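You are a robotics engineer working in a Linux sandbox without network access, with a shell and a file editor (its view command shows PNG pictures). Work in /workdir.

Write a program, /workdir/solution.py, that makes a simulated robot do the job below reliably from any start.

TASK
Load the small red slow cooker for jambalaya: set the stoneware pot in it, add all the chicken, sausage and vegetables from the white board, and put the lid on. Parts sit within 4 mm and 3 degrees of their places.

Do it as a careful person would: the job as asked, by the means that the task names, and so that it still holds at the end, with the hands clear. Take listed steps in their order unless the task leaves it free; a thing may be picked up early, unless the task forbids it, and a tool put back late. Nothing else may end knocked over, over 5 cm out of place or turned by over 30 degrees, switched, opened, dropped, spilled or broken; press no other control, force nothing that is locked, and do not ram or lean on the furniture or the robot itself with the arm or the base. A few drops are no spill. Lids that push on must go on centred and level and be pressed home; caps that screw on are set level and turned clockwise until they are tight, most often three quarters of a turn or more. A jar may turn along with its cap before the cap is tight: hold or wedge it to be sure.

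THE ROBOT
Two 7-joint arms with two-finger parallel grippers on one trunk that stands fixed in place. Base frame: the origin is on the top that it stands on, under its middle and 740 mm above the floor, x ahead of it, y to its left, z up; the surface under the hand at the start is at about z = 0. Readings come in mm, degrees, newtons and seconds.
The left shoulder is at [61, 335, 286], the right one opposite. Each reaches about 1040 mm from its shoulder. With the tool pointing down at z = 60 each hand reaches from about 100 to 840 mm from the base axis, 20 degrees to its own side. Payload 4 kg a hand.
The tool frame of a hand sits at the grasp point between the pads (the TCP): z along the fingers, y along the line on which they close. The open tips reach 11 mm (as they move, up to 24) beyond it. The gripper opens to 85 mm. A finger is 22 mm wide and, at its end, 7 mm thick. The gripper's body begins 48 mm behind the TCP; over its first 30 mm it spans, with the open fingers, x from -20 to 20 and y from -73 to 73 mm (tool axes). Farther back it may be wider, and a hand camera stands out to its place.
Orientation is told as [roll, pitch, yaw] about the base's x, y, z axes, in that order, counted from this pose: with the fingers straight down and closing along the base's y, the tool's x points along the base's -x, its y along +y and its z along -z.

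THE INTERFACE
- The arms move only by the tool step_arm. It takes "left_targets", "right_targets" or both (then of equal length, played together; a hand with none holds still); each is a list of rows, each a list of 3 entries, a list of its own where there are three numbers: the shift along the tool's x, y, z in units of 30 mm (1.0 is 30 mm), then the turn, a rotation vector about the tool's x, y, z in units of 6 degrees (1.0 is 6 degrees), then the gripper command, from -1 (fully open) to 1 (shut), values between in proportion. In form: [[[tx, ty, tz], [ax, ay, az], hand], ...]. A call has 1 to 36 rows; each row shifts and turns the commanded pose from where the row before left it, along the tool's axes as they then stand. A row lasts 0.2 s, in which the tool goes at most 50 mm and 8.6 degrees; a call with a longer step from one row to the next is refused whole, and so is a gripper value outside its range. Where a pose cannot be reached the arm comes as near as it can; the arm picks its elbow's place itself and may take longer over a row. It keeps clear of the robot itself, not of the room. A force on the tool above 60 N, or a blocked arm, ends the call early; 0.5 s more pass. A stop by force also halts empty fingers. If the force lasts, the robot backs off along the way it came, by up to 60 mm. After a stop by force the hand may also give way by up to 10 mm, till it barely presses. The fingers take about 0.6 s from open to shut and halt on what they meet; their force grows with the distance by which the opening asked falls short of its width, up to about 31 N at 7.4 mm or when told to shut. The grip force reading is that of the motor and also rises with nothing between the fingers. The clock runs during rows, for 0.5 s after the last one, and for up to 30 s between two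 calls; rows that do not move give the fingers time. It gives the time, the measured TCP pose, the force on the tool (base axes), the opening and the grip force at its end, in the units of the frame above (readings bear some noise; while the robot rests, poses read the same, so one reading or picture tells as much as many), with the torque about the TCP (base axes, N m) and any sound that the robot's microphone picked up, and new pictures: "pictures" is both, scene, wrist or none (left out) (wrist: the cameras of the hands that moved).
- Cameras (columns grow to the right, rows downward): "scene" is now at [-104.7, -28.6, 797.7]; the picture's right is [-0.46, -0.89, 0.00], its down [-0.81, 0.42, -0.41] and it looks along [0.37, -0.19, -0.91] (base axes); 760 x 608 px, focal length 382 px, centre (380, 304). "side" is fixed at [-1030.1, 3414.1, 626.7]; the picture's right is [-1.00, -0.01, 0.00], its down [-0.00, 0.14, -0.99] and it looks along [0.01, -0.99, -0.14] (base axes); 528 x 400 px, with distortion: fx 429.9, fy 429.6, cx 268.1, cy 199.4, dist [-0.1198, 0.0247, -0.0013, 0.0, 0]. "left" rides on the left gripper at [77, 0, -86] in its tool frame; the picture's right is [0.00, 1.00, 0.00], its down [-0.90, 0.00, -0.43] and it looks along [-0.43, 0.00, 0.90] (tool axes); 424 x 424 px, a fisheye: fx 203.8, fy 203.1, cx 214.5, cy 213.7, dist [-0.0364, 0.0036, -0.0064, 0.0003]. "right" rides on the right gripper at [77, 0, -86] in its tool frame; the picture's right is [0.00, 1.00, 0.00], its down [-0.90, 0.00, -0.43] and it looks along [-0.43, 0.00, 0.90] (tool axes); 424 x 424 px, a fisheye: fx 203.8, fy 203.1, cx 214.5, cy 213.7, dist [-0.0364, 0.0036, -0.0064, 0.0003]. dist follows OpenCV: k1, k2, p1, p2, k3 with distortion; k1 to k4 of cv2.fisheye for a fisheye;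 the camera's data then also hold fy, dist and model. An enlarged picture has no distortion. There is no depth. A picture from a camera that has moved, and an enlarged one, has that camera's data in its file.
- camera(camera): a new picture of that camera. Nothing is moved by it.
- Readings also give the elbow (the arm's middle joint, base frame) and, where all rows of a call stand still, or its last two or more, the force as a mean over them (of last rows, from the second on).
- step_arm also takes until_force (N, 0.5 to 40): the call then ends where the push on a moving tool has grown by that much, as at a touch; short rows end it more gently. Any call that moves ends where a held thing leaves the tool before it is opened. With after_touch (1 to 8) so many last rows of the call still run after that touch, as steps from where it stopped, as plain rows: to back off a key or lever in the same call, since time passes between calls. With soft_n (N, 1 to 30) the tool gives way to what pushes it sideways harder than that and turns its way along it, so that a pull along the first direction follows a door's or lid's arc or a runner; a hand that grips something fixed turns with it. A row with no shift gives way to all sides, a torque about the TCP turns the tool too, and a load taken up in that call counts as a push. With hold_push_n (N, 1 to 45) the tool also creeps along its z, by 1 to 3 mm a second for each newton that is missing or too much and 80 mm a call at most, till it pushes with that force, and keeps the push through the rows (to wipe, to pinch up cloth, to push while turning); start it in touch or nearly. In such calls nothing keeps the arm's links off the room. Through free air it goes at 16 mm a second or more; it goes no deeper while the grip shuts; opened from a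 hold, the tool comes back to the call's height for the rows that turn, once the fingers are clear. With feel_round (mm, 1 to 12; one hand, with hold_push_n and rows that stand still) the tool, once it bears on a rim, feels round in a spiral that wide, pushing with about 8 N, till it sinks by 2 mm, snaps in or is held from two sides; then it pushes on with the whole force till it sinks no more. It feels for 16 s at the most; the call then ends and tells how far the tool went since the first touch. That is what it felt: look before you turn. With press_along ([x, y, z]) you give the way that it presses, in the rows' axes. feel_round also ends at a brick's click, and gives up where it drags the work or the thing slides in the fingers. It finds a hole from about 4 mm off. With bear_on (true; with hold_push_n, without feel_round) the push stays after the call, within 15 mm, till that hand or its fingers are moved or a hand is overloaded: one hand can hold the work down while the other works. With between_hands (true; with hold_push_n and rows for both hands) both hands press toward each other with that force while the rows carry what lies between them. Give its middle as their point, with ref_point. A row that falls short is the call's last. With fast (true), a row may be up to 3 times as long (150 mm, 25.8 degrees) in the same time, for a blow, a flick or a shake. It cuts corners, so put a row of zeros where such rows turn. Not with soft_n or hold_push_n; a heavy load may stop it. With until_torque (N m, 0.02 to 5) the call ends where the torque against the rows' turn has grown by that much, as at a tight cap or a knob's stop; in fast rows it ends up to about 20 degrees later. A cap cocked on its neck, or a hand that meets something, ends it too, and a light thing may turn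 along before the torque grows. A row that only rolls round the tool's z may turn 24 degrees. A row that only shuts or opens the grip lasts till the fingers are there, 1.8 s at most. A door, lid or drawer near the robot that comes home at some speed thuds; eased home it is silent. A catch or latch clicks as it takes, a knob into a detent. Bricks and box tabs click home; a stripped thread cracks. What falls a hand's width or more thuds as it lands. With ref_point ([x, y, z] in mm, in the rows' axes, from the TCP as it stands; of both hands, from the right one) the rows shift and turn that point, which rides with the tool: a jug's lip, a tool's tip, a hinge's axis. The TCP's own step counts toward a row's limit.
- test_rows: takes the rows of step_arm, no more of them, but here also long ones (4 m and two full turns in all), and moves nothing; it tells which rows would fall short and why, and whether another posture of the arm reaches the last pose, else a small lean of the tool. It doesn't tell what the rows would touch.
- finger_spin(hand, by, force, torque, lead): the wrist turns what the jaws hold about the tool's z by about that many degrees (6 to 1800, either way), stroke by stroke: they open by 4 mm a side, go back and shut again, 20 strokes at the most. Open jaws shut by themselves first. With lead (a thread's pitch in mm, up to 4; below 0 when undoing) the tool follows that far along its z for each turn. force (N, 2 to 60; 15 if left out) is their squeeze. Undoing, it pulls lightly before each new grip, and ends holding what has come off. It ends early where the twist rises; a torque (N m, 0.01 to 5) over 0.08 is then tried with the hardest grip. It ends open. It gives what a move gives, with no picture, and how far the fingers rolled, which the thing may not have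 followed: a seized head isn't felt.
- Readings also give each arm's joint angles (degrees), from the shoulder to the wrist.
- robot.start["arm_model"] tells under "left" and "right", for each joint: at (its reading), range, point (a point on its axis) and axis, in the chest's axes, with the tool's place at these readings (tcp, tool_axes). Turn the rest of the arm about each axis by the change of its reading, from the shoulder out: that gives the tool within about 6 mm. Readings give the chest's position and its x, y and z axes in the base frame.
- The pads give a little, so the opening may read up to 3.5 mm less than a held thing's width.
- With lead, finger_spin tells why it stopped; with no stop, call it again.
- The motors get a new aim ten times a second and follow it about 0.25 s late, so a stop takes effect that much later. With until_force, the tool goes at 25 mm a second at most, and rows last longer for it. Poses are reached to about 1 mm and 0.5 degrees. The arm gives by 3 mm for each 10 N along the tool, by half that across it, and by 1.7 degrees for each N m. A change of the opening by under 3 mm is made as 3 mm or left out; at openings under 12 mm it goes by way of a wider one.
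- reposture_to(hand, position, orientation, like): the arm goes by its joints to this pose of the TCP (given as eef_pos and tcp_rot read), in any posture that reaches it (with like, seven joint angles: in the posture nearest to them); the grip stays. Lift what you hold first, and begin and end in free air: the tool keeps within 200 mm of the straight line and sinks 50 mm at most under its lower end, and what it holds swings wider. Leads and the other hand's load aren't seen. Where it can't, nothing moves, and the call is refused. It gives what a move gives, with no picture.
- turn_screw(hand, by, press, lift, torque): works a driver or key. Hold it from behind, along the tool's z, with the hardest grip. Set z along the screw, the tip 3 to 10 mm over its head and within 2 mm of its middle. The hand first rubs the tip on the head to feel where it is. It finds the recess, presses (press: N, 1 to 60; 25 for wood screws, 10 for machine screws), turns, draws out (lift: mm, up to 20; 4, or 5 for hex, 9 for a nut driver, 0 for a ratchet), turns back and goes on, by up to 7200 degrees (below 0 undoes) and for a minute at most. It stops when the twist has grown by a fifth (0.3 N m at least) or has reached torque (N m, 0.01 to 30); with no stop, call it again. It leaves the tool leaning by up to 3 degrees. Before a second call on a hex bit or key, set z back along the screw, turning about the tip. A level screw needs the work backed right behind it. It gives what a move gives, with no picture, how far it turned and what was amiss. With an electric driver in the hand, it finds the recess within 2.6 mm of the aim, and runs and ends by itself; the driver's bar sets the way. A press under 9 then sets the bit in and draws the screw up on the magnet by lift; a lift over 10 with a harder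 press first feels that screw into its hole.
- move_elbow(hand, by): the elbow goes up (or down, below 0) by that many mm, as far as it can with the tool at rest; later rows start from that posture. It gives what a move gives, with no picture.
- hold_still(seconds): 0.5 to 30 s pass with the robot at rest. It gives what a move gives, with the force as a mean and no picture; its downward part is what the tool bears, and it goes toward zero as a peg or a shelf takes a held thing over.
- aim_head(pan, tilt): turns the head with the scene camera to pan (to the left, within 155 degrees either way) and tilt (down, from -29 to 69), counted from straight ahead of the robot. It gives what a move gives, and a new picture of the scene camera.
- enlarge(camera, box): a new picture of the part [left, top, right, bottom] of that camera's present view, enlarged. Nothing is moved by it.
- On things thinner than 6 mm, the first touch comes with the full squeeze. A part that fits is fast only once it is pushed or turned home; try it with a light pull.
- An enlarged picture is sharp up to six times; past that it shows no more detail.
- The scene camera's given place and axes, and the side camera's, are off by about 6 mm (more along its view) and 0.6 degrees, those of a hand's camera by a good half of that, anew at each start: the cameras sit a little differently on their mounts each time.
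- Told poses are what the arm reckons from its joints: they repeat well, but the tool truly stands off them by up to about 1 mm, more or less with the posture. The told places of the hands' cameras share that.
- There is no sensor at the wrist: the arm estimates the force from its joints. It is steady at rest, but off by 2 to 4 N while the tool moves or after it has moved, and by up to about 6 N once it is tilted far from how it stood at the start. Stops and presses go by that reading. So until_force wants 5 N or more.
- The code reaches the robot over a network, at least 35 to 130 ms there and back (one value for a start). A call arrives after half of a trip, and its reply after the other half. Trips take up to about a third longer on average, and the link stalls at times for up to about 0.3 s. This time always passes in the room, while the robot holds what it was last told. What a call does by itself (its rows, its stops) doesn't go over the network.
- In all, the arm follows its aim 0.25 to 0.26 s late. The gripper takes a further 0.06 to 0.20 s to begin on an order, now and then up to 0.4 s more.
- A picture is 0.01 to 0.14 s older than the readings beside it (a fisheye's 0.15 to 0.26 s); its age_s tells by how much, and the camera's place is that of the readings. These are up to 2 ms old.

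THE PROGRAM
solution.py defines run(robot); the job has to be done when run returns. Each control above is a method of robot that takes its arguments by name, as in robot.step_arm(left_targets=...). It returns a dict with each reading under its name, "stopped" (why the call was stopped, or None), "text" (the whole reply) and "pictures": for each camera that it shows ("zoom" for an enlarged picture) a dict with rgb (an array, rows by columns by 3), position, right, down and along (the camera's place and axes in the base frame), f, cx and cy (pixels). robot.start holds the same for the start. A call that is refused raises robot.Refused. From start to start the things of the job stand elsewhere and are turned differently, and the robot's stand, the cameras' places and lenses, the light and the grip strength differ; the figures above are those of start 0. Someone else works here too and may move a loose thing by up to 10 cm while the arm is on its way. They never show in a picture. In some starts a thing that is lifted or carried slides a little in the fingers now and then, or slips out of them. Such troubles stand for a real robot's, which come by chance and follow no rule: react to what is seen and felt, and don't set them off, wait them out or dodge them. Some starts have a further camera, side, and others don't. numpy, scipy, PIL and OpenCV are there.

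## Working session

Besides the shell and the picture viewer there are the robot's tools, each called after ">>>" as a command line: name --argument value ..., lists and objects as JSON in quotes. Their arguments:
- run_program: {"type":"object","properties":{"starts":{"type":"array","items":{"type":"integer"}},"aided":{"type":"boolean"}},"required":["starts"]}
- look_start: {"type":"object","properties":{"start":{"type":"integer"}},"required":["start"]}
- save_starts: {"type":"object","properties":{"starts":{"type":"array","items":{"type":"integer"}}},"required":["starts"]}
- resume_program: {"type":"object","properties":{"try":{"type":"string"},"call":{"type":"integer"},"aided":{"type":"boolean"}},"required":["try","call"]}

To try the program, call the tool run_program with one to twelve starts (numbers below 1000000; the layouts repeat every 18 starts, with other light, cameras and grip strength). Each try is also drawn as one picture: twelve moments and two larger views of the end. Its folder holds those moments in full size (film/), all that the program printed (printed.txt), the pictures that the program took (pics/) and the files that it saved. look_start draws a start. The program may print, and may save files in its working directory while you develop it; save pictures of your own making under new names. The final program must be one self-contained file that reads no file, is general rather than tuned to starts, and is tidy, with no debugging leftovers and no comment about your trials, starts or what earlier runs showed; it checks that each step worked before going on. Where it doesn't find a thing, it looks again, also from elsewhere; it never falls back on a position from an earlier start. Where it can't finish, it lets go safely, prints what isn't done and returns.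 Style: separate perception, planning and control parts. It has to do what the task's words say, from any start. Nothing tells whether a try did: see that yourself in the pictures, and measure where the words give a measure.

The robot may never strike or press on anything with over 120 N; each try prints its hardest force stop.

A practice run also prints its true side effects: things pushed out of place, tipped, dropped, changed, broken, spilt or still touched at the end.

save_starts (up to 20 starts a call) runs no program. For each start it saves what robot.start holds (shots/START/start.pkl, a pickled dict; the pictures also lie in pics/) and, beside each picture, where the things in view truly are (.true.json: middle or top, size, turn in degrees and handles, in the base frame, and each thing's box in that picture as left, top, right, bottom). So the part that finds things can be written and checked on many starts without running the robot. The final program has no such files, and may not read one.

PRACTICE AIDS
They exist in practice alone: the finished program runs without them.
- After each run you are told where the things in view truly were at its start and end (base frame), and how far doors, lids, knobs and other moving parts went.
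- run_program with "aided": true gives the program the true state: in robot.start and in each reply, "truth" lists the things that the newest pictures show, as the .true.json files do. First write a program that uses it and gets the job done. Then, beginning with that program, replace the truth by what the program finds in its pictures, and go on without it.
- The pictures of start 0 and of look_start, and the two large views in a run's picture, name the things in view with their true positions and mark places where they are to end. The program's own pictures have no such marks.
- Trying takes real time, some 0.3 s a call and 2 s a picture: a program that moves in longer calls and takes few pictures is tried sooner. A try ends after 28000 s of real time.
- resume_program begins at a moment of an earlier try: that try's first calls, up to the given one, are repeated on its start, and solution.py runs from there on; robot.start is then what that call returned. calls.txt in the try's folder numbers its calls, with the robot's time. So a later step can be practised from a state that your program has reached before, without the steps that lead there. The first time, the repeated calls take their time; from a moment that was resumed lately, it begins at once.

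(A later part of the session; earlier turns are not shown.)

```bash
cd /workdir && sed -n 1130,1520p solution.py
```

```text
    routes, costs = [], []
    to_tcp = (LID_TOP - 15 + tip_reach(2 * KNOB_R)) * UP
    for yaw, twist in itertools.product(range(0, 360, 20), (-60, -30, 0, 30, 60)):
        grip = Pose(lid.centre + to_tcp, pointing_down(yaw))
        seated = Pose(pot.centre + POT_LEDGE * UP + to_tcp, pointing_down(yaw + twist))
        over = seated.shifted(26 * UP)
        routes.append([backed(grip, 85), grip, Pose(at_height(grip.p, over.p[2]), grip.R), over, seated])
        costs.append(0.04 * abs(twist))
    return routes, costs


def righting_routes(knob, pot, place):
    """Ways to lay a leaning lid flat at a place: before the grip, the grip, three poses aloft, down."""
    out, tilts = unit((knob - pot.centre) * [1, 1, 0]), np.radians(np.arange(53))
    tilt = np.degrees(np.interp(knob[2], LID_R * np.sin(tilts) + KNOB_MIDDLE * np.cos(tilts), tilts))
    axis, over = np.cross(UP, out), at_height(place, knob[2] + 25)
    routes, costs = [], []
    for askew, flip in itertools.product((0, 15, 30), (0, 180)):
        R = turn(axis, tilt - askew) @ pointing_down(bearing(out) + flip)
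        grip = backed(Pose(knob, R), tip_reach(2 * KNOB_R) - 6)
        moved = grip.shifted(over - knob)
        level = moved.turned(over, turn(axis, -tilt))
        routes.append([backed(grip, 70), grip, grip.shifted(15 * UP + 15 * out), moved, level,
                       level.shifted((KNOB_MIDDLE - over[2]) * UP)])
        costs.append(0.2 * askew)
    return routes, costs


# ---------------------------------------------------------------------------
# Control
# ---------------------------------------------------------------------------

class Link:
    """Calls the robot, keeps its latest readings, and counts how often an arm has run into something."""

    def __init__(self, robot):
        self.robot, self.latest, self.knocks = robot, robot.start, 0

    def call(self, control, **arguments):
        reply = getattr(self.robot, control)(**arguments)
        if "left_eef_pos" in reply:
            self.latest = reply
            self.knocks += any(cause in (reply["stopped"] or "") for cause in ("passed its limit", "blocked"))
        return reply


class Arm:
    """Moves one arm and its gripper, and keeps track of the commanded pose."""

    MAX_ROWS = 36

    def __init__(self, link, side):
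        self.link, self.side = link, side
        self.kin = Kinematics(link.robot.start, side)
        self.camera = Camera()
        self.aim, self.opening = self.pose, FULL_OPENING

    def reading(self, name):
        return np.array(self.link.latest[f"{self.side}_{name}"], float)

    @property
    def pose(self):
        R = Rotation.from_euler("xyz", self.reading("tcp_rot"), degrees=True).as_matrix()
        return Pose(self.reading("eef_pos"), R @ TOOL_DOWN)

    @property
    def q(self):
        return self.reading("joint angles")

    @property
    def width(self):
        return float(self.reading("gripper_width"))

    @property
    def grip_force(self):
        return float(self.reading("grasp_force"))

    @property
    def holds(self):
        """Whether the fingers bear on something."""
        return self.width > 8 and self.grip_force > 0.35

    def carries_food(self):
        """Whether a piece is in the fingers. A tomato may be held too lightly to be felt, but it can be seen."""
        return self.holds or red_in_fingers(self.look(), self.pose)

    def row(self, start, end, opening):
        spin = Rotation.from_matrix(start.R.T @ end.R).as_rotvec(degrees=True)
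        return [(start.R.T @ (end.p - start.p) / 30).tolist(), (spin / 6).tolist(),
                float(np.clip(1 - 2 * opening / FULL_OPENING, -1, 1))]

    def play(self, poses, openings, **options):
        """One row per pose. Returns why the arm stopped early, or None."""
        for first in range(0, len(poses), self.MAX_ROWS):
            part = slice(first, first + self.MAX_ROWS)
            rows = [self.row(*step) for step in zip([self.aim] + poses[part], poses[part], openings[part])]
            reply = self.link.call("step_arm", **{f"{self.side}_targets": rows}, **options)
            self.opening = openings[part][-1]
            trouble = reply["stopped"] or ("out of reach" if "out of reach" in reply["text"] else None)
            self.aim = self.pose if trouble else poses[part][-1]
            if trouble:
                return trouble
        return None

    def move(self, *route, speed=150.0, spin=30.0, opening=None, rest=0, **options):
        """Straight rows through the route's poses, eased in and out (mm and degrees a second)."""
        poses, last = [], self.aim
        for goal in route:
            distance, angle = last.gap(goal)
            if distance < 0.2 and angle < 0.1 and opening is None:
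                continue
            count = int(np.ceil(5 * max(distance / speed, angle / spin, 0.01)))
            steps = np.ones(count) if count < 2 else np.r_[0.5, np.ones(count - 1), 0.5]
            poses += [last.toward(goal, share) for share in np.cumsum(steps) / steps.sum()]
            last = goal
        poses += [last] * rest
        return self.play(poses, [self.opening if opening is None else opening] * len(poses), **options)

    def feel(self, goal, slack=1.0, speed=20.0, force=7.0):
        """Goes to the goal but stops at a touch. A stop short of the slack counts if it recurs. Gives the way left."""
        left = np.inf
        for _ in range(4):
            stopped = self.move(goal, speed=speed, until_force=force)
            before, left = left, self.aim.gap(goal)[0]
            if not stopped or left < slack or before - left < 3:
                break
        return left

    def grip(self, opening, rest=2):
        self.play([self.aim] * rest, [opening] * rest)
        return self.width

    def touches(self, opening):
        """Closes to this opening by way of a wider one, as the gripper makes no small moves, and feels for a touch."""
        self.play([self.aim] * 2, [opening + 7.5, opening])
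        forces = [self.grip_force]
        while forces[0] > 0.3 and len(forces) < 3:
            self.link.call("hold_still", seconds=0.5)
            forces.append(self.grip_force)
        return np.mean(forces) > (0.6 if self.width - opening > 0.45 else 1.1)

    def pinch(self, width, squeeze):
        """Takes a soft thing of about this width, asking for so much less than it measures. Tells whether it is held.

        Asked for 1 to 2 mm less than what it holds, the gripper may hunt at full force:
        so the touch is felt for in tiny steps and then passed in one.
        """
        opening = width + 5
        while opening > 14:
            if self.touches(opening):
                if not squeeze:
                    return True
                opening = self.grip(self.width - squeeze)
                if self.grip_force > 4:
                    return True
            opening -= 0.4
        return False

    def let_go(self, opening, away):
        self.grip(opening, 3)
        self.move(away, speed=90)

    def set_down(self):
        """Lowers what the hand holds, if anything, till it rests, and lets it go."""
        if self.holds:
            self.feel(Pose(at_height(self.aim.p, 28), self.aim.R), speed=25)
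            self.let_go(self.width + 15, backed(self.aim, 60))

    def look(self):
        """A picture of the hand camera, taken at rest."""
        self.link.call("hold_still", seconds=0.5)
        return View(self.link.call("camera", camera=self.side)["pictures"][self.side], self.camera)

    def sync(self):
        """Takes the measured pose for the commanded one; for a hand that bears no load."""
        pose = self.pose
        self.aim = Pose(pose.p, self.aim.R if self.aim.gap(pose)[1] < 1 else pose.R)

    def approach(self, plan, speed=200.0, spin=38.0):
        """Brings the hand to the first pose of a plan. Returns why the arm stopped early, or None."""
        raised, above = plan.lead
        route = [self.aim.shifted(raised.p - self.kin.pose(self.q).p), above, plan.route[0]]
        if plan.path:
            trouble = self.move(route[0], speed=speed) or self.travel(plan.path)
            if trouble:
                return trouble
            route = route[1:]
        return self.move(*route, speed=speed, spin=spin)

    def travel(self, path):
        """Goes by the joints through the postures. Returns why the arm stopped early, or None."""
        for goal in path:
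            start = self.q
            legs = int(np.ceil(np.abs(goal - start).max() / 45 + 1e-6))
            for q in np.linspace(start, goal, legs + 1)[1:]:
                pose = self.kin.pose(q)
                angles = Rotation.from_matrix(pose.R @ TOOL_DOWN).as_euler("xyz", degrees=True)
                try:
                    reply = self.link.call("reposture_to", hand=self.side, position=pose.p.tolist(),
                                           orientation=angles.tolist(), like=q.tolist())
                except self.link.robot.Refused as refusal:
                    return str(refusal)
                self.aim = self.pose if reply["stopped"] else pose
                if reply["stopped"]:
                    return reply["stopped"]
        return None


# ---------------------------------------------------------------------------
# The job
# ---------------------------------------------------------------------------

class Worker:
    """Both arms and what is known of the scene: gets the hands about, and finds and measures things."""

    def __init__(self, robot):
        self.link = Link(robot)
        self.arms = [Arm(self.link, side) for side in SIDES]
        self.overviews = [View(robot.start["pictures"][arm.side], arm.camera) for arm in self.arms]
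        self.scene = Scene(find_walls(self.overviews))
        self.parked, self.calibrated = set(), set()
        self.main, self.surveys = self.arms[1], []

    def other(self, arm):
        return self.arms[1 - self.arms.index(arm)]

    @staticmethod
    def yaws_across(arm, place):
        """Yaws of a hand at this place from which the wrist can make half a turn."""
        return bearing(place - arm.kin.shoulder) + np.arange(60, 121, 15)

    def fixtures(self, without=None):
        return Obstacles(self.scene, [arm.kin.column() for arm in self.arms], without)

    def planner(self, arm, without=None, balls=(), opening=None):
        other = self.other(arm)
        body = np.vstack([other.kin.column()] + [part[0] for part in other.kin.balls(other.q[None], other.opening)])
        obstacles = Obstacles(self.scene, [body + Kinematics.GUARD, *balls], without)
        return Planner(arm.kin, obstacles, opening or arm.opening)

    def plan_to(self, arm, poses, costs=0.0, safe=SAFE_HEIGHT):
        routes = [[pose] for pose in poses]
        return self.planner(arm).choose(arm.q, routes, costs + np.zeros(len(poses)), wanted=30.0, safe=safe)

    def begin(self, arm, plan):
        """Brings the hand to the first pose of a plan."""
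        if plan is None:
            raise Failure("there is no free way for the arm")
        self.parked.discard(arm)
        arm.sync()
        trouble = arm.approach(plan)
        if trouble:
            raise Failure(f"the {arm.side} arm was stopped ({trouble})")

    def park(self, arm):
        """Folds the arm up on its own side."""
        if arm not in self.parked:
            azimuths = np.sign(arm.kin.shoulder[1]) * np.arange(0, 91, 10.0)
            poses = [Pose(at_height(arm.kin.shoulder + 290 * heading(a), 330), pointing_down(a + 180))
                     for a in azimuths]
            with contextlib.suppress(Failure):
                self.begin(arm, self.plan_to(arm, poses, -0.2 * np.abs(azimuths), safe=330))
                self.parked.add(arm)

    def look_at(self, arm, target, distance, yaws=ALL_YAWS, leans=(0, 12, 25), safe=SAFE_HEIGHT):
        """A view of the target from as nearly straight above as can be; None if the arm can't get there."""
        self.park(self.other(arm))
        fixtures, plans = self.fixtures(), []
        for lean in leans:
            poses = [pose for pose in look_poses(target, distance, lean, yaws)
                     if not lean or fixtures.in_sight(pose.p + pose.R @ CAMERA_AT, target + 10 * UP)]
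            plan = poses and self.plan_to(arm, poses, 0.4 * lean, safe)
            plans += [plan] if plan else []
            if plan and plan.score > 8 - 0.4 * lean:
                break
        try:
            self.begin(arm, max(plans, key=lambda plan: plan.score, default=None))
        except Failure:
            return None
        return arm.look()

    def survey(self):
        """Looks the whole table over, from other places each time, and lists what is there."""
        scene, views = self.scene, []
        shift = (0, -110, 60, -50)[len(self.surveys) % 4]
        xs, y = [170 + 0.4 * shift, 420 + 0.4 * shift], 330.0 + shift
        while True:
            for x in xs:
                view = self.look_at(self.arms[int(y < -60)], np.array([x, y, 0]), 470, leans=(0,), safe=330)
                views += [view] if view else []
            scene.walls = find_walls(self.overviews + views)
            last = scene.walls[1] + 180
            if y < last + 60:
                break
            xs, y = xs[::-1], max(y - 230, last)
        self.surveys.append(views)
        self.overviews += views
        scene.leaflets = find_leaflets(self.overviews, scene.walls[0])
        scene.find_vessels(views)
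        if scene.cooker:
            pieces = [piece for view in views for piece in self.sightings(view, Grid.around(view.eye, 360, 2.0))]
            scene.food = []
            scene.note(sorted((p for p in pieces if p.slant < 36), key=lambda p: -p.slant))

    def sightings(self, view, grid):
        """The pieces that a view shows on the table, the board or the lid."""
        fixtures = self.fixtures(without=self.scene.lid)
        pieces = [piece for piece in pieces_on_table(view, grid, self.scene.cooker)
                  if fixtures.in_the_open(piece.centre) and fixtures.in_sight(view.eye, piece.centre)]
        for piece in pieces:
            piece.centre[2] += self.scene.floor_at(piece.centre)
        return pieces

    def look_round(self, arm, yaw):
        """Traces the cooker's rim from above its middle, from two sides and from above again, turned round."""
        top, circles = self.scene.cooker.centre + COOKER_RIM.z * UP, []
        across, aside = self.yaws_across(arm, top), 110 * heading(yaw)
        stations = ((0, 225, across), (aside, 285, ALL_YAWS), (-aside, 285, ALL_YAWS), (0, 225, across + 180))
        for shift, distance, yaws in stations:
            view = self.look_at(arm, top + shift, distance, yaws, leans=(0,))
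            circle = view and find_circle(view, COOKER_RIM, near=top)
            if circle:
                top = circle.centre
                circles.append(circle)
        return circles

    def measure_cooker(self, arm):
        """Places the cooker and its handles, and calibrates the arm's camera on it."""
        cooker = self.scene.cooker
        guess = rough_yaw(self.surveys[-1], cooker.centre, COOKER_RIM, COOKER_HANDLES)
        for yaw in (guess, guess + 90):
            circles = self.look_round(arm, yaw)
            foot = calibrate(arm.camera, circles, COOKER_RIM, cooker.centre) if len(circles) > 1 else None
            if foot is None:
                raise Failure("the views of the cooker don't agree")
            self.calibrated.add(arm)
            cooker.centre, cooker.yaw = foot, find_yaw([c.view for c in circles], foot, COOKER_RIM, COOKER_HANDLES)
            if cooker.yaw is not None:
                return
        raise Failure("the cooker's handles don't show")

    def calibrate_on(self, arm, place, find):
        """Centres a camera that is not yet calibrated by two looks at what find(view, place) gives, if it can."""
        if arm not in self.calibrated:
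            across = self.yaws_across(arm, place)
            views = [self.look_at(arm, place, 220, yaws, leans=(0,)) for yaws in (across, across + 180)]
            first, second = (view and find(view, place) for view in views)
            if first and second and level_distance(first.centre, second.centre) < 18:
                centre_camera(arm.camera, first, second)
                self.calibrated.add(arm)

    def measure_pot(self, arm):
        """Looks down at the pot, from farther off if it isn't seen at once."""
        for distance in (245, 330, 245):
            known = self.scene.pot
            view = self.look_at(arm, known.centre + POT_TOP * UP, distance)
            pot = view and find_pot(view, known.centre)
            if pot:
                self.scene.place_pot(pot)
                if level_distance(pot.centre, known.centre) < 25 and pot.yaw is not None:
                    return
        raise Failure("the pot is not seen")

    def check_knocks(self):
        if self.link.knocks >= 3:
            raise Failure("the arms keep meeting something that is not seen")

    def persist(self, step, tries):
        """Runs step(number of the try); after a failure it looks the table over and starts anew."""
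        for number in range(tries - 1):
            try:
                return step(number)
            except Failure:
                self.check_knocks()
                self.survey()
        return step(tries - 1)


class PotSetting:
    """Sets the pot into the cooker, centred and with its lugs over the cooker's handles."""

    def __init__(self, worker):
        self.worker, self.scene = worker, worker.scene

    def put_in(self, tries):
        if not (self.scene.cooker and self.scene.pot):
            raise Failure("the cooker or the pot is not found")
        arm = min(self.worker.arms, key=lambda arm: level_distance(arm.kin.shoulder, self.scene.pot.centre))
        if not self.scene.pot_is_in:
            self.worker.main = arm
            self.worker.measure_cooker(arm)
```

```bash
cd /workdir && sed -n 1520,1910p solution.py
```

```text
            self.worker.measure_cooker(arm)
            self.worker.measure_pot(arm)
            self.carry(arm, recheck=tries < 2)
        self.worker.measure_pot(self.worker.main)

    def plan_carry(self, arm):
        """The best way to carry the pot. If there is none that ends true, it goes in askew, to be turned there."""
        offers = (pot_routes(self.scene.pot, self.scene.cooker, askew) for askew in (0, 20, -20, 40, -40, 65, -65))
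        return self.worker.planner(arm, without=self.scene.pot).choose_first(arm.q, offers, fingers=False)

    def carry(self, arm, recheck):
        pot, cooker = self.scene.pot, self.scene.cooker
        arm.grip(50)
        plan = self.plan_carry(arm)
        self.worker.begin(arm, plan)
        before, grip, *aloft, lowest = plan.route[:9]
        if recheck and not stands_there(arm.look(), POT_RIM, pot):
            raise Failure("the pot is not where it was seen")
        if arm.feel(grip, speed=25) > 3 or not 15 < arm.grip(0, 4) < 25:
            arm.let_go(50, before)
            raise Failure("the pot's rim is not gripped")
        passed, trouble = [], None
        while aloft and not trouble:
            passed.append(aloft.pop(0))
            trouble = arm.move(passed[-1], speed=60, spin=18)
            if not trouble and not 15 < arm.width < 25:
                trouble = "the pot sags in the fingers"
        if not trouble and recheck and not stands_there(arm.look(), COOKER_RIM, cooker):
            trouble = "the cooker is not where it was seen"
        if not trouble and arm.feel(lowest.shifted(-12 * UP), slack=22, force=8) > 22:
            trouble = "the pot doesn't go into the cooker"
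        if not arm.holds:
            arm.let_go(50, backed(arm.aim, 80))
            raise Failure("the pot has slipped from the fingers")
        if trouble:
            arm.move(*passed[::-1], speed=60, spin=18)
            arm.feel(grip.shifted(-3 * UP), slack=12)
            arm.let_go(50, backed(arm.aim, 90))
            raise Failure(trouble)
        tilted, opened, leaned, clear, away = pot_release(Pose(arm.aim.p, lowest.R))
        arm.move(tilted, speed=10, spin=4, rest=2)
        arm.move(opened, speed=10, opening=34, rest=2)
        arm.move(leaned, clear, speed=8, spin=5)
        arm.move(away, speed=60)
        self.scene.pot = Vessel(cooker.centre + POT_SEAT * UP)

    def is_true(self, tolerance):
        pot, cooker = self.scene.pot, self.scene.cooker
        if not self.scene.pot_is_in or None in (pot.yaw, cooker.yaw):
            return False
        return (level_distance(pot.centre, cooker.centre) < 2.0 * tolerance
                and abs(wrap(pot.yaw - cooker.yaw, 180)) < 1.3 * tolerance)

    def align(self, at_first=1.0):
        """Makes the seated pot sit true, as far as that can be done."""
        with contextlib.suppress(Failure):
            for tolerance in (at_first, 1.0, 1.0, 1.3, 1.3):
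                if self.is_true(tolerance) or None in (self.scene.pot.yaw, self.scene.cooker.yaw):
                    return
                self.slide(self.worker.main)
                self.worker.measure_pot(self.worker.main)

    def slide(self, arm):
        """Slides the pot toward its place by a lug."""
        arm.grip(66)
        routes = lug_routes(self.scene.pot, self.scene.cooker)
        plan = self.worker.planner(arm, without=self.scene.pot).choose(arm.q, *routes, fingers=False)
        self.worker.begin(arm, plan)
        _, pinch, *slide, _ = plan.route
        if arm.feel(pinch) < 3 and 36 < arm.grip(0, 3) < 50:
            arm.move(*slide, speed=12, spin=6, rest=2)
        arm.let_go(66, backed(arm.aim, 60))


class FoodAdding:
    """Brings the food into the pot, piece by piece in the recipe's order."""

    TRIES = 6
    SQUEEZE = 4.5  # how far the fingers are asked past the first touch
    # Pitches and rolls of the hand, from upright to steep, each with the score at which the search ends there.
    LEANS = (((0,), (0,), 4),
             ((-24, -12, 12, 24), (0,), 4),
             ((-42, -30, 0, 30, 42), (-10, 0, 10), -np.inf),
             ((-54, -42, -15, 15, 42, 54), (-20, -10, 0, 10, 20), -np.inf))

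    def __init__(self, worker):
        self.worker, self.scene = worker, worker.scene
        self.added, self.tried, self.grips, self.lost = [], [], [], False

    @property
    def missing(self):
        return max(sum(RECIPE.values()) - len(self.added), 0)

    def add_all(self):
        for kind, count in RECIPE.items():
            self.add_listed([kind])
            for _ in range(2):
                if self.added.count(kind) < count:
                    self.search([kind])
        for _ in range(3):
            count = len(self.added)
            self.search(list(RECIPE))
            if len(self.added) == count:
                break
        if self.missing and self.scene.food:
            raise Failure("a piece of food can't be picked up")

    def search(self, kinds):
        """Looks for further pieces on the table and, once one has been lost on the way, on the pot's rim."""
        self.worker.survey()
        if self.lost:
            self.clear_rim()
        self.add_listed(kinds)

    def clear_rim(self):
        arm = self.worker.main
        for tries in range(self.TRIES):
            view = self.worker.look_at(arm, self.scene.pot.centre + POT_TOP * UP, 280)
            pieces = pieces_on_rim(view, self.scene.pot, self.scene.food) if view else []
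            if not pieces:
                return
            with contextlib.suppress(Failure):
                self.bring(arm, pieces[0], recheck=False, gently=tries < 3)

    def tries_at(self, piece):
        return sum(level_distance(piece.centre, place) < 25 for place in self.tried)

    def add_listed(self, kinds):
        while len(self.tried) < 10 * self.TRIES:
            self.worker.check_knocks()
            pieces = [p for p in self.scene.food if p.kind in kinds and self.tries_at(p) < self.TRIES]
            if not pieces:
                return
            piece = min(pieces, key=lambda p: (kinds.index(p.kind), p.centre[1]))
            tries = self.tries_at(piece)
            self.tried.append(piece.centre)
            with contextlib.suppress(Failure):
                self.add(piece, kinds, tries)

    def add(self, piece, kinds, tries):
        arm = self.arms_for(piece)[-1 if tries in (3, 4) else 0]
        self.worker.calibrate_on(arm, piece.centre, self.piece_at)
        piece = self.inspect(arm, piece, tries)
        if piece is None or piece.kind not in kinds:
            return
        self.bring(arm, piece, recheck=tries < 2, gently=tries < 3)
        self.scene.food.remove(piece)

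    def bring(self, arm, piece, recheck, gently):
        route = self.pick(arm, piece, recheck, gently)
        try:
            self.drop(arm)
        except Failure:
            if arm.carries_food():
                self.put_back(arm, route)
            else:
                self.lost = True
            raise
        self.added.append(piece.kind)

    def arms_for(self, piece):
        """The arms that reach the pot, best first: the one that set it, unless the other is clearly better placed."""
        grips = [route[1] for route in piece_routes(piece, (0, -25, 25), (0,))[0]]
        drops = [route[1] for route in drop_routes(self.scene.pot, np.zeros((0, 3)), np.eye(3))[0]]

        def merit(arm):
            postures = arm.kin.postures(grips, rolls=(-30, 0, 30))[0]
            obstacles = Obstacles(self.scene, [self.worker.other(arm).kin.column() + Kinematics.GUARD])
            room = Planner(arm.kin, obstacles, 50).room(postures).max() if len(postures) else -np.inf
            return np.clip(room, -20, 20) + 10 * arm.kin.reaches(drops).mean() + 6 * (arm is self.worker.main)

        able = [arm for arm in self.worker.arms if arm.kin.reaches(hover_poses(self.scene.pot)).mean() > 0.3]
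        return sorted(able or self.worker.arms, key=merit, reverse=True)

    def piece_at(self, view, place):
        near = self.worker.sightings(view, Grid.around(place, 70, 1.25))
        return next((piece for piece in near if level_distance(piece.centre, place) < 18), None)

    def inspect(self, arm, piece, tries):
        """Looks closely at a listed piece and renews the list around it. Returns its new sighting, or None."""
        yaws = [yaw + 135 * tries for yaw in range(-90, 91, 30)] if tries else ALL_YAWS
        uncovered = self.worker.fixtures(without=self.scene.lid).in_sight(piece.centre + 220 * UP, piece.centre, 9)
        view = self.worker.look_at(arm, piece.centre, 220, yaws, leans=(0, 12, 25) if uncovered else (25, 35))
        if view is None:
            raise Failure("the piece can't be looked at")
        seen = self.worker.sightings(view, Grid.around(piece.centre, 170, 1.25))
        seen.sort(key=lambda p: -level_distance(p.centre, piece.centre))
        self.scene.food.remove(piece)
        self.scene.note([p for p in seen if level_distance(p.centre, piece.centre) < 135])
        return seen[-1] if seen and level_distance(seen[-1].centre, piece.centre) < 20 else None

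    def plan_pick(self, arm, piece):
        """The best way to take the piece, upright if there is room, and its width there. Shuns grips that failed."""
        neighbours = [np.array([(*p.centre, FOOD_R)]) for p in self.scene.food if p is not piece]
        below = self.scene.lid if self.scene.floor_at(piece.centre) else None
        planner, choices = self.worker.planner(arm, without=below, balls=neighbours), []
        shunned = [bearing(grip.R[:, 1]) - 90 for grip in self.grips if level_distance(grip.p, piece.centre) < 25]
        for pitches, rolls, enough in self.LEANS:
            routes, costs, widths = piece_routes(piece, pitches, rolls, shunned)
            plan = planner.choose(arm.q, routes, costs, wanted=12.0)
            choices += [(plan, widths[plan.index])] if plan else []
            if any(plan.score > enough for plan, _ in choices):
                break
        if not choices:
            raise Failure("there is no free way to the piece")
        return max(choices, key=lambda choice: choice[0].score)

    def pick(self, arm, piece, recheck, gently):
        arm.grip(50)
        plan, width = self.plan_pick(arm, piece)
        before, grip, lifted, away = plan.route
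        self.grips.append(grip)
        self.worker.begin(arm, plan)
        if recheck:
            seen = pieces_on_table(arm.look(), Grid.around(piece.centre, 70, 1.25), self.scene.cooker)
            if not any(level_distance(p.centre, piece.centre) < 14 for p in seen):
                raise Failure("the piece is not where it was seen")
        opening = max(width + 18, arm.opening)
        arm.move(backed(grip, 36), speed=100, opening=opening)
        short = arm.feel(grip, speed=25, force=6)
        if short > 8:
            arm.move(before, speed=80)
            raise Failure("the fingers don't get down beside the piece")
        if short > 0.1:
            arm.move(arm.aim.shifted(3 * UP), speed=20)  # the tips come forward as they close
        tender = gently and piece.kind == "tomato"  # it dents at once, so the first touch has to hold it
        if not arm.pinch(width, 0 if tender else self.SQUEEZE):
            arm.let_go(opening, before)
            raise Failure("the piece is not gripped")
        arm.move(lifted, away, speed=80)
        if not arm.carries_food():
            raise Failure("the piece has slipped from the fingers")
        return plan.route

    def hover(self, arm):
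        """Carries the piece over the middle of the pot. Returns the view from there."""
        for recheck in (True, False):
            self.worker.begin(arm, self.worker.plan_to(arm, hover_poses(self.scene.pot)))
            view = arm.look()
            if not recheck or stands_there(view, POT_RIM, self.scene.pot):
                return view
            self.worker.measure_pot(arm)

    def plan_drop(self, arm, contents, opening):
        """The best way into the pot: upright, or leaning outward where the arm can't fold that far."""
        axis = np.cross(UP, self.scene.pot.centre - arm.kin.shoulder)
        offers = (drop_routes(self.scene.pot, contents, turn(axis, lean)) for lean in (0, 12))
        return self.worker.planner(arm, opening=opening).choose_first(arm.q, offers, wanted=10.0)

    def drop(self, arm):
        contents = find_contents(self.hover(arm), self.scene.pot)
        opening = arm.width + 12
        plan = self.plan_drop(arm, contents, opening)
        self.worker.begin(arm, plan)
        above, low = plan.route
        held = arm.carries_food()
        arm.move(backed(low, 25), speed=120)
        arm.feel(low, slack=25, speed=25, force=5)
        arm.let_go(opening, above)
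        if not held:
            raise Failure("the piece has slipped from the fingers")

    def put_back(self, arm, route):
        before, grip, lifted, away = route
        self.worker.begin(arm, self.worker.planner(arm).choose(arm.q, [[away, lifted]], [0.0]))
        arm.move(lifted, grip.shifted(2 * UP), speed=60)
        arm.let_go(arm.width + 12, before)


class LidClosing:
    """Lays the lid into the pot's recess."""

    def __init__(self, worker, pot_setting):
        self.worker, self.scene, self.pot_setting = worker, worker.scene, pot_setting

    def put_on(self, tries):
        if not self.scene.lid:
            raise Failure("the lid is not found")
        arm, on_table = self.worker.main, self.scene.lid.centre[2] < POT_SEAT
        if not arm.kin.reaches(hover_poses(self.scene.lid)).any():
            arm = self.worker.other(arm)
            self.worker.calibrate_on(arm, self.scene.lid.centre, find_lid)
        if on_table and tries:
            self.lay_flat(arm, tries)
        self.worker.measure_pot(arm)
        if on_table:
            self.pot_setting.align(at_first=1.6)
        if not self.is_on(arm):
            self.carry(arm, recheck=tries < 3)
            if not self.is_on(arm):
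                raise Failure("the lid is not in the middle of the pot")

    def lay_flat(self, arm, tries):
        """If the lid has fallen and leans on the cooker, takes it by its knob and lays it where it lay before."""
        pot, place = self.scene.pot, self.scene.lid.centre
        way = bearing(place - pot.centre)
        near = pot.centre + (COOKER_R + 60) * heading(way) + (LID_R - POT_SEAT) * UP
        views = [self.worker.look_at(arm, near + 70 * heading(way + 40 * tries + side), 290, leans=(0,), safe=290)
                 for side in (0, 120, 240)]
        knob = find_knob([view for view in views if view], pot, near)
        if knob is None or knob[2] < LID_TOP + 15:
            return
        arm.grip(60)
        planner = self.worker.planner(arm, without=self.scene.lid)
        plan = planner.choose(arm.q, *righting_routes(knob, pot, place), safe=290)
        self.worker.begin(arm, plan)
        before, grip, *aloft, down = plan.route
        if arm.feel(grip, force=5) > 10 or not 24 < arm.grip(0, 3) < 36:
            arm.let_go(60, before)
            raise Failure("the leaning lid's knob is not gripped")
        arm.move(*aloft, speed=50, spin=20)
        arm.feel(down.shifted(-8 * UP), slack=30, speed=25)
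        arm.let_go(60, backed(arm.aim, 70))

    def is_on(self, arm):
        """Looks down at the lid to renew its place. Tells whether it lies in the middle of the pot."""
        known = self.scene.lid.centre
        view = self.worker.look_at(arm, known, 240)
        circle = view and (trace_circle(view, LID_BAND, known) if known[2] > POT_SEAT else find_lid(view, known))
        if not circle or circle.share < 0.3:
            raise Failure("the lid is not seen")
        self.scene.lid = Vessel(at_height(circle.centre, known[2]))
        pot = known[2] > POT_SEAT and trace_circle(view, POT_RIM, self.scene.pot.centre)
        return bool(pot) and level_distance(pot.centre, circle.centre) < 3.5

    def carry(self, arm, recheck):
        lid, pot = self.scene.lid, self.scene.pot
        arm.grip(55)
        plan = self.worker.planner(arm, without=lid).choose(arm.q, *lid_routes(lid, pot))
        self.worker.begin(arm, plan)
        before, grip, aloft, over, seated = plan.route
        if recheck and not stands_there(arm.look(), LID_BAND if lid.centre[2] > POT_SEAT else LID_RIM, lid):
            raise Failure("the lid is not where it was seen")
        arm.move(backed(grip, 25), speed=100)
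        if arm.feel(grip) > 4 or not 24 < arm.grip(0, 3) < 33:
            arm.let_go(55, before)
            raise Failure("the lid's knob is not gripped")
        trouble = arm.move(aloft, over, speed=90, spin=20)
        place = pot.centre + POT_LEDGE * UP
        if not trouble:
            band = trace_circle(arm.look(), LID_BAND, place + over.p - seated.p, reach=10)
            off = level_distance(band.centre, place) if band and band.share > 0.3 else 0
            if 1.5 < off < 10 and abs(band.radius - LID_BAND.radius) < 1.5:  # half a rim tells no finer than 1.5 mm
                seated = seated.shifted((place - band.centre) * [1, 1, 0] * (1 - 1.5 / off))
            arm.move(Pose(at_height(seated.p, over.p[2]), seated.R), speed=20)
            if arm.feel(seated.shifted(-5 * UP), slack=9, speed=12, force=6) > 9.5:
                trouble = "the lid doesn't sink into the pot"
        if not arm.holds:
            if level_distance(arm.aim.p, place) < POT_INNER_R / 2:
                self.scene.lid = Vessel(at_height(arm.aim.p, place[2]))
            arm.let_go(55, backed(arm.aim, 40))
            raise Failure("the lid has slipped from the fingers")
        if trouble:
            arm.move(Pose(at_height(arm.aim.p, aloft.p[2]), arm.aim.R), aloft, speed=90, spin=20)
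            arm.feel(grip.shifted(-3 * UP), slack=12, speed=25)
            arm.let_go(55, before)
            raise Failure(trouble)
        arm.let_go(55, backed(seated, 60))
        self.scene.lid = Vessel(place)


def run(robot):
    worker = Worker(robot)
    pot, food = PotSetting(worker), FoodAdding(worker)
    lid = LidClosing(worker, pot)
    undone = ["adding the food", "putting the lid on"]
    try:
        worker.survey()
        worker.persist(pot.put_in, 6)
        pot.align()
        food.add_all()
        undone.remove("adding the food")
        worker.persist(lid.put_on, 6)
        undone.remove("putting the lid on")
    except (Failure, robot.Refused) as failure:
        print(f"Stopped, as {failure}.")
    for arm in worker.arms:
        arm.set_down()
        worker.park(arm)
    if not pot.is_true(1.8):
        undone.insert(0, "setting the pot true in the cooker")
    if undone:
        print(f"Not done: {', '.join(undone)}.")
    elif food.missing:
        print(f"The lid is on, but {food.missing} piece(s) were neither seen going in nor found outside the pot.")
    else:
        print("The cooker is loaded.")
```

>>> run_program --starts '[306,307,308,309,310,311]' --aided false

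```text
start 306: the program ran to its end; ended at 985 s after 646 calls; force stops 0; side effects: none; picture: runs/058_start306/film.png
truly, at the start (base frame, mm): small red slow cooker middle [306.0, -190.0, 59.0], turned -90.0 degrees; black stoneware pot middle [286.0, -476.0, 48.0], turned -84.0 degrees; chicken piece middle [333.0, 53.0, 20.0], turned -176.0 degrees; chicken piece middle [307.0, 1.0, 20.0], turned -146.0 degrees; tomato chunk middle [336.0, 107.0, 18.0], turned 9.0 degrees; tomato chunk middle [240.0, 5.0, 18.0], turned 173.0 degrees; celery piece middle [84.0, 42.0, 9.0], turned 159.0 degrees; celery piece middle [49.0, 135.0, 9.0], turned 154.0 degrees; bell pepper piece middle [221.0, 131.0, 17.0], turned 9.0 degrees; onion wedge middle [420.0, 147.0, 10.0], turned 121.0 degrees; sausage piece middle [151.0, 111.0, 17.0], turned 82.0 degrees; sausage piece middle [391.0, 206.0, 12.0], turned -101.0 degrees; sausage piece middle [244.0, 178.0, 20.0], turned -102.0 degrees; small glass lid middle [504.0, -46.0, 26.0], turned -95.0 degrees; shrimp platter leaflet middle [592.0, 285.0, 133.0], turned -90.0 degrees; cooked shrimp middle [399.0, 309.0, 16.0], turned -5.0 degrees
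truly, at the end (base frame, mm): small red slow cooker middle [306.0, -190.0, 59.0], turned -90.0 degrees; black stoneware pot middle [298.0, -190.0, 84.0], turned -90.0 degrees; chicken piece middle [287.0, -170.0, 54.0], turned -159.0 degrees; chicken piece middle [287.0, -209.0, 54.0], turned 93.0 degrees; tomato chunk middle [342.0, -193.0, 71.0], turned 9.0 degrees; tomato chunk middle [316.0, -151.0, 57.0], turned 54.0 degrees; celery piece middle [366.0, -190.0, 56.0], turned 90.0 degrees; celery piece middle [295.0, -130.0, 51.0], turned 91.0 degrees; bell pepper piece middle [294.0, -249.0, 58.0], turned -72.0 degrees; onion wedge middle [255.0, -171.0, 52.0], turned 111.0 degrees; sausage piece middle [344.0, -219.0, 54.0], turned 42.0 degrees; sausage piece middle [234.0, -190.0, 56.0], turned 79.0 degrees; sausage piece middle [338.0, -168.0, 54.0], turned -116.0 degrees; small glass lid middle [297.0, -190.0, 150.0], turned -95.0 degrees; jambalaya leaflet middle [561.0, -405.0, 133.0], turned -86.0 degrees; cooked shrimp middle [219.0, 475.0, 16.0], turned -20.0 degrees
truly, parts that move: small cooker dial turns from 0 (shut) to 180 (open) degrees: 0 at the start, 0 to 0 on the way, 0 at the end
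The cooker is loaded.

start 307: the program ran to its end; ended at 970 s after 614 calls; force stops 0; side effects: none; picture: runs/058_start307/film.png
truly, at the start (base frame, mm): small red slow cooker middle [356.0, -140.0, 59.0], turned -90.0 degrees; black stoneware pot middle [320.0, -481.0, 48.0], turned -138.0 degrees; chicken piece middle [358.0, 97.0, 20.0], turned 115.0 degrees; chicken piece middle [262.0, 32.0, 20.0], turned 78.0 degrees; tomato chunk middle [469.0, 212.0, 10.0], turned -81.0 degrees; tomato chunk middle [372.0, 170.0, 18.0], turned -26.0 degrees; celery piece middle [269.0, 108.0, 17.0], turned 108.0 degrees; celery piece middle [315.0, 300.0, 14.0], turned 143.0 degrees; bell pepper piece middle [144.0, 157.0, 9.0], turned -33.0 degrees; onion wedge middle [139.0, 90.0, 10.0], turned -171.0 degrees; sausage piece middle [159.0, 9.0, 12.0], turned 48.0 degrees; sausage piece middle [177.0, -172.0, 12.0], turned 61.0 degrees; sausage piece middle [102.0, 229.0, 12.0], turned -134.0 degrees; small glass lid middle [567.0, 5.0, 26.0], turned -99.0 degrees; small cooker dial middle [227.0, -140.0, 49.0], turned to 0.0 degrees (shut 0.0, open 180.0); jambalaya leaflet middle [634.0, -331.0, 133.0], turned -90.0 degrees
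truly, at the end (base frame, mm): small red slow cooker middle [356.0, -140.0, 59.0], turned -90.0 degrees; black stoneware pot middle [347.0, -139.0, 84.0], turned -90.0 degrees; chicken piece middle [348.0, -185.0, 54.0], turned 90.0 degrees; chicken piece middle [390.0, -139.0, 54.0], turned 0.0 degrees; tomato chunk middle [348.0, -122.0, 60.0], turned -41.0 degrees; tomato chunk middle [292.0, -107.0, 57.0], turned -166.0 degrees; celery piece middle [325.0, -178.0, 75.0], turned 60.0 degrees; celery piece middle [379.0, -171.0, 59.0], turned 122.0 degrees; bell pepper piece middle [302.0, -139.0, 51.0], turned -4.0 degrees; onion wedge middle [369.0, -105.0, 52.0], turned 83.0 degrees; sausage piece middle [326.0, -102.0, 54.0], turned 36.0 degrees; sausage piece middle [298.0, -168.0, 54.0], turned 122.0 degrees; sausage piece middle [341.0, -150.0, 54.0], turned -108.0 degrees; small glass lid middle [348.0, -139.0, 150.0], turned -99.0 degrees; cooked shrimp middle [269.0, 525.0, 16.0], turned -20.0 degrees; cooked shrimp middle [268.0, 442.0, 16.0], turned 20.0 degrees
truly, parts that move: small cooker dial turns from 0 (shut) to 180 (open) degrees: 0 at the start, 0 to 0 on the way, 0 at the end
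The cooker is loaded.

start 308: the program ran to its end; ended at 925 s after 595 calls; force stops 0; side effects: none; picture: runs/058_start308/film.png
truly, at the start (base frame, mm): small red slow cooker middle [304.0, -392.0, 59.0], turned -83.0 degrees; black stoneware pot middle [242.0, -705.0, 48.0], turned -7.0 degrees; chicken piece middle [112.0, -51.0, 12.0], turned 10.0 degrees; chicken piece middle [110.0, -236.0, 12.0], turned 31.0 degrees; tomato chunk middle [475.0, -31.0, 10.0], turned -91.0 degrees; tomato chunk middle [372.0, -9.0, 18.0], turned 81.0 degrees; celery piece middle [44.0, -160.0, 9.0], turned -65.0 degrees; celery piece middle [370.0, -81.0, 17.0], turned 139.0 degrees; bell pepper piece middle [286.0, -155.0, 17.0], turned -51.0 degrees; onion wedge middle [308.0, -76.0, 18.0], turned 136.0 degrees; sausage piece middle [289.0, -12.0, 20.0], turned -147.0 degrees; sausage piece middle [157.0, 42.0, 12.0], turned -97.0 degrees; sausage piece middle [217.0, -93.0, 20.0], turned -65.0 degrees; small glass lid middle [554.0, -243.0, 26.0], turned -90.0 degrees; shrimp platter leaflet middle [642.0, 85.0, 133.0], turned -90.0 degrees; jambalaya leaflet middle [620.0, -619.0, 133.0], turned -90.0 degrees
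truly, at the end (base frame, mm): small red slow cooker middle [304.0, -392.0, 59.0], turned -83.0 degrees; black stoneware pot middle [296.0, -392.0, 84.0], turned -83.0 degrees; chicken piece middle [321.0, -394.0, 54.0], turned -32.0 degrees; chicken piece middle [326.0, -440.0, 54.0], turned -58.0 degrees; tomato chunk middle [262.0, -382.0, 52.0], turned -44.0 degrees; tomato chunk middle [289.0, -359.0, 56.0], turned 150.0 degrees; celery piece middle [306.0, -454.0, 75.0], turned -149.0 degrees; celery piece middle [348.0, -414.0, 58.0], turned -34.0 degrees; bell pepper piece middle [298.0, -435.0, 59.0], turned -99.0 degrees; onion wedge middle [278.0, -415.0, 57.0], turned 53.0 degrees; sausage piece middle [355.0, -381.0, 56.0], turned -125.0 degrees; sausage piece middle [335.0, -370.0, 80.0], turned 139.0 degrees; sausage piece middle [318.0, -354.0, 54.0], turned 179.0 degrees; small glass lid middle [296.0, -393.0, 150.0], turned -90.0 degrees; small cooker dial middle [176.0, -408.0, 49.0], turned to 0.0 degrees (shut 0.0, open 180.0)
truly, parts that move: small cooker dial turns from 0 (shut) to 180 (open) degrees: 0 at the start, 0 to 0 on the way, 0 at the end
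The cooker is loaded.

start 309: the program ran to its end; ended at 989 s after 608 calls; force stops 0; side effects: none; picture: runs/058_start309/film.png
truly, at the start (base frame, mm): small red slow cooker middle [263.0, -250.0, 59.0], turned -86.0 degrees; black stoneware pot middle [265.0, -553.0, 48.0], turned -100.0 degrees; chicken piece middle [198.0, -63.0, 20.0], turned 152.0 degrees; chicken piece middle [334.0, 127.0, 20.0], turned -157.0 degrees; tomato chunk middle [274.0, 4.0, 18.0], turned 18.0 degrees; tomato chunk middle [423.0, 145.0, 10.0], turned -81.0 degrees; celery piece middle [187.0, 5.0, 17.0], turned 144.0 degrees; celery piece middle [252.0, 197.0, 13.0], turned -108.0 degrees; bell pepper piece middle [433.0, 85.0, 9.0], turned 118.0 degrees; onion wedge middle [44.0, -142.0, 10.0], turned 40.0 degrees; sausage piece middle [108.0, 53.0, 12.0], turned -92.0 degrees; sausage piece middle [343.0, 18.0, 20.0], turned 120.0 degrees; sausage piece middle [317.0, 183.0, 17.0], turned 116.0 degrees; small glass lid middle [509.0, -95.0, 26.0], turned -81.0 degrees; shrimp platter leaflet middle [592.0, 235.0, 133.0], turned -90.0 degrees; cooked shrimp middle [399.0, 259.0, 16.0], turned -5.0 degrees
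truly, at the end (base frame, mm): small red slow cooker middle [263.0, -250.0, 59.0], turned -86.0 degrees; black stoneware pot middle [255.0, -251.0, 84.0], turned -86.0 degrees; chicken piece middle [247.0, -269.0, 54.0], turned -147.0 degrees; chicken piece middle [280.0, -212.0, 54.0], turned -115.0 degrees; tomato chunk middle [218.0, -227.0, 75.0], turned -30.0 degrees; tomato chunk middle [207.0, -294.0, 59.0], turned 100.0 degrees; celery piece middle [279.0, -247.0, 51.0], turned 164.0 degrees; celery piece middle [297.0, -274.0, 73.0], turned 149.0 degrees; bell pepper piece middle [244.0, -230.0, 51.0], turned 119.0 degrees; onion wedge middle [283.0, -289.0, 52.0], turned 150.0 degrees; sausage piece middle [309.0, -251.0, 54.0], turned -91.0 degrees; sausage piece middle [214.0, -251.0, 54.0], turned 36.0 degrees; sausage piece middle [230.0, -203.0, 54.0], turned -37.0 degrees; small glass lid middle [258.0, -252.0, 150.0], turned -81.0 degrees; cooked shrimp middle [219.0, 425.0, 16.0], turned -20.0 degrees; blue shrimp platter middle [318.0, 630.0, 12.0], turned -90.0 degrees
truly, parts that move: small cooker dial turns from 0 (shut) to 180 (open) degrees: 0 at the start, 0 to 0 on the way, 0 at the end
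The cooker is loaded.

start 310: the program ran to its end; ended at 935 s after 577 calls; force stops 0; side effects: none; picture: runs/058_start310/film.png
truly, at the start (base frame, mm): small red slow cooker middle [356.0, -290.0, 59.0], turned -90.0 degrees; black stoneware pot middle [368.0, -611.0, 48.0], turned 26.0 degrees; chicken piece middle [505.0, 79.0, 12.0], turned -125.0 degrees; chicken piece middle [75.0, 91.0, 12.0], turned 89.0 degrees; tomato chunk middle [130.0, 200.0, 10.0], turned 83.0 degrees; tomato chunk middle [105.0, -101.0, 10.0], turned -60.0 degrees; celery piece middle [318.0, 143.0, 9.0], turned 97.0 degrees; celery piece middle [172.0, -258.0, 9.0], turned -1.0 degrees; bell pepper piece middle [178.0, -68.0, 9.0], turned -2.0 degrees; onion wedge middle [372.0, -27.0, 18.0], turned 30.0 degrees; sausage piece middle [294.0, -50.0, 20.0], turned 90.0 degrees; sausage piece middle [412.0, 115.0, 16.0], turned 128.0 degrees; sausage piece middle [294.0, 0.0, 20.0], turned 64.0 degrees; small glass lid middle [548.0, -149.0, 26.0], turned -100.0 degrees; shrimp platter leaflet middle [642.0, 185.0, 133.0], turned -90.0 degrees; jambalaya leaflet middle [642.0, -490.0, 133.0], turned -90.0 degrees
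truly, at the end (base frame, mm): small red slow cooker middle [356.0, -290.0, 59.0], turned -90.0 degrees; black stoneware pot middle [348.0, -291.0, 84.0], turned 90.0 degrees; chicken piece middle [371.0, -253.0, 54.0], turned -120.0 degrees; chicken piece middle [326.0, -288.0, 54.0], turned 26.0 degrees; tomato chunk middle [355.0, -251.0, 82.0], turned 171.0 degrees; celery piece middle [379.0, -276.0, 75.0], turned 121.0 degrees; bell pepper piece middle [327.0, -252.0, 72.0], turned -60.0 degrees; sausage piece middle [328.0, -328.0, 54.0], turned 59.0 degrees; sausage piece middle [367.0, -322.0, 54.0], turned 56.0 degrees; sausage piece middle [393.0, -290.0, 54.0], turned -31.0 degrees; small glass lid middle [350.0, -290.0, 150.0], turned -100.0 degrees; small cooker dial middle [227.0, -290.0, 49.0], turned to 0.0 degrees (shut 0.0, open 180.0); blue shrimp platter middle [368.0, 580.0, 12.0], turned -90.0 degrees
truly, parts that move: small cooker dial turns from 0 (shut) to 180 (open) degrees: 0 at the start, 0 to 0 on the way, 0 at the end
The cooker is loaded.

start 311: the program ran to its end; ended at 928 s after 577 calls; force stops 0; side effects: none; picture: runs/058_start311/film.png
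truly, at the start (base frame, mm): small red slow cooker middle [354.0, -290.0, 59.0], turned -90.0 degrees; black stoneware pot middle [315.0, -614.0, 48.0], turned 31.0 degrees; chicken piece middle [57.0, 84.0, 12.0], turned -43.0 degrees; chicken piece middle [391.0, -87.0, 20.0], turned 104.0 degrees; tomato chunk middle [126.0, -92.0, 10.0], turned -82.0 degrees; tomato chunk middle [221.0, 86.0, 18.0], turned 12.0 degrees; celery piece middle [351.0, 103.0, 17.0], turned -122.0 degrees; celery piece middle [471.0, 21.0, 9.0], turned -62.0 degrees; bell pepper piece middle [233.0, 154.0, 14.0], turned -68.0 degrees; onion wedge middle [282.0, -71.0, 18.0], turned 55.0 degrees; sausage piece middle [114.0, -192.0, 12.0], turned 169.0 degrees; sausage piece middle [444.0, 96.0, 12.0], turned 12.0 degrees; sausage piece middle [52.0, -83.0, 12.0], turned -147.0 degrees; small glass lid middle [548.0, -142.0, 26.0], turned -95.0 degrees; shrimp platter leaflet middle [642.0, 185.0, 133.0], turned -90.0 degrees; cooked shrimp middle [457.0, 197.0, 16.0], turned -9.0 degrees
truly, at the end (base frame, mm): small red slow cooker middle [354.0, -290.0, 59.0], turned -90.0 degrees; black stoneware pot middle [346.0, -291.0, 84.0], turned 89.0 degrees; chicken piece middle [340.0, -308.0, 54.0], turned -62.0 degrees; chicken piece middle [357.0, -273.0, 54.0], turned 58.0 degrees; tomato chunk middle [370.0, -232.0, 56.0], turned -1.0 degrees; tomato chunk middle [401.0, -324.0, 57.0], turned 176.0 degrees; celery piece middle [384.0, -271.0, 79.0], turned -152.0 degrees; celery piece middle [322.0, -334.0, 60.0], turned -121.0 degrees; bell pepper piece middle [404.0, -258.0, 58.0], turned 128.0 degrees; onion wedge middle [364.0, -326.0, 52.0], turned 4.0 degrees; sausage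 piece middle [400.0, -291.0, 54.0], turned 102.0 degrees; sausage piece middle [324.0, -253.0, 54.0], turned 40.0 degrees; sausage piece middle [309.0, -291.0, 54.0], turned -105.0 degrees; small glass lid middle [347.0, -292.0, 150.0], turned -95.0 degrees; small cooker dial middle [226.0, -289.0, 49.0], turned to 0.0 degrees (shut 0.0, open 180.0); blue shrimp platter middle [368.0, 580.0, 12.0], turned -90.0 degrees
truly, parts that move: small cooker dial turns from 0 (shut) to 180 (open) degrees: 0 at the start, 0 to 0 on the way, 0 at the end
The cooker is loaded.
```

```bash
cd /workdir && cat potview.py hov.py && python potview.py pv.png runs/058_start306 runs/058_start307 runs/058_start308 runs/058_start309 runs/058_start310 runs/058_start311
```

```text
import sys,glob,os,json,cv2,numpy as np
# potview.py out rundirs: enlarged last view into the open pot (6th-last or so hand picture)
ims=[]
for d in sys.argv[2:]:
    fs=[f for f in sorted(glob.glob(d+'/pics/*.png'),key=lambda f:int(os.path.basename(f).split('_')[0])) if not os.path.basename(f).startswith('000')]
    f=fs[-int(os.environ.get('K',5))]
    im=cv2.imread(f)[40:220,125:305]
    im=cv2.resize(im,None,fx=2.4,fy=2.4,interpolation=cv2.INTER_CUBIC)
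    im=(255*(im/255.)**(1/1.6)).astype(np.uint8)
    cv2.putText(im,os.path.basename(d)+' '+os.path.basename(f),(3,14),0,.45,(0,255,255));ims.append(im)
while len(ims)%3: ims.append(ims[0]*0)
cv2.imwrite(sys.argv[1],np.vstack([np.hstack(ims[i:i+3]) for i in range(0,len(ims),3)]))
import sys,glob,os,json,cv2,numpy as np
import solution as S
# hov.py out rundir x y: top-down rectified crops of the pot from all hand pictures taken above it
d,x,y=sys.argv[2],float(sys.argv[3]),float(sys.argv[4]);ims=[]
for f in sorted(glob.glob(d+'/pics/*.png'),key=lambda f:int(os.path.basename(f).split('_')[0])):
    j=f[:-4]+'.json'
    if not os.path.exists(j) or 'right' not in f and 'left' not in f: continue
    c=json.load(open(j));p=np.array(c['position'])
    if np.hypot(p[0]-x,p[1]-y)>90 or not 290<p[2]<330: continue
    g=S.Grid.around((x,y),90,0.75).points(60)[::-1,::-1]
    s=S.unit((g-p)@np.stack([c['right'],c['down'],c['along']],1));a=np.arccos(s[...,2:])
    b=a*(1+sum(k*a**(2*i+2) for i,k in enumerate(c['dist'])))
    px=(np.array([c['cx'],c['cy']])+c['f']*b*s[...,:2]/np.sin(a)).astype(np.float32)
    im=cv2.remap(cv2.imread(f),px[...,0],px[...,1],cv2.INTER_CUBIC);im=(255*(im/255.)**(1/1.6)).astype(np.uint8)
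    cv2.putText(im,os.path.basename(f),(3,14),0,.45,(0,255,255));ims.append(im)
ims=ims[int(sys.argv[5]):int(sys.argv[6])]
cv2.imwrite(sys.argv[1],np.hstack(ims))
```

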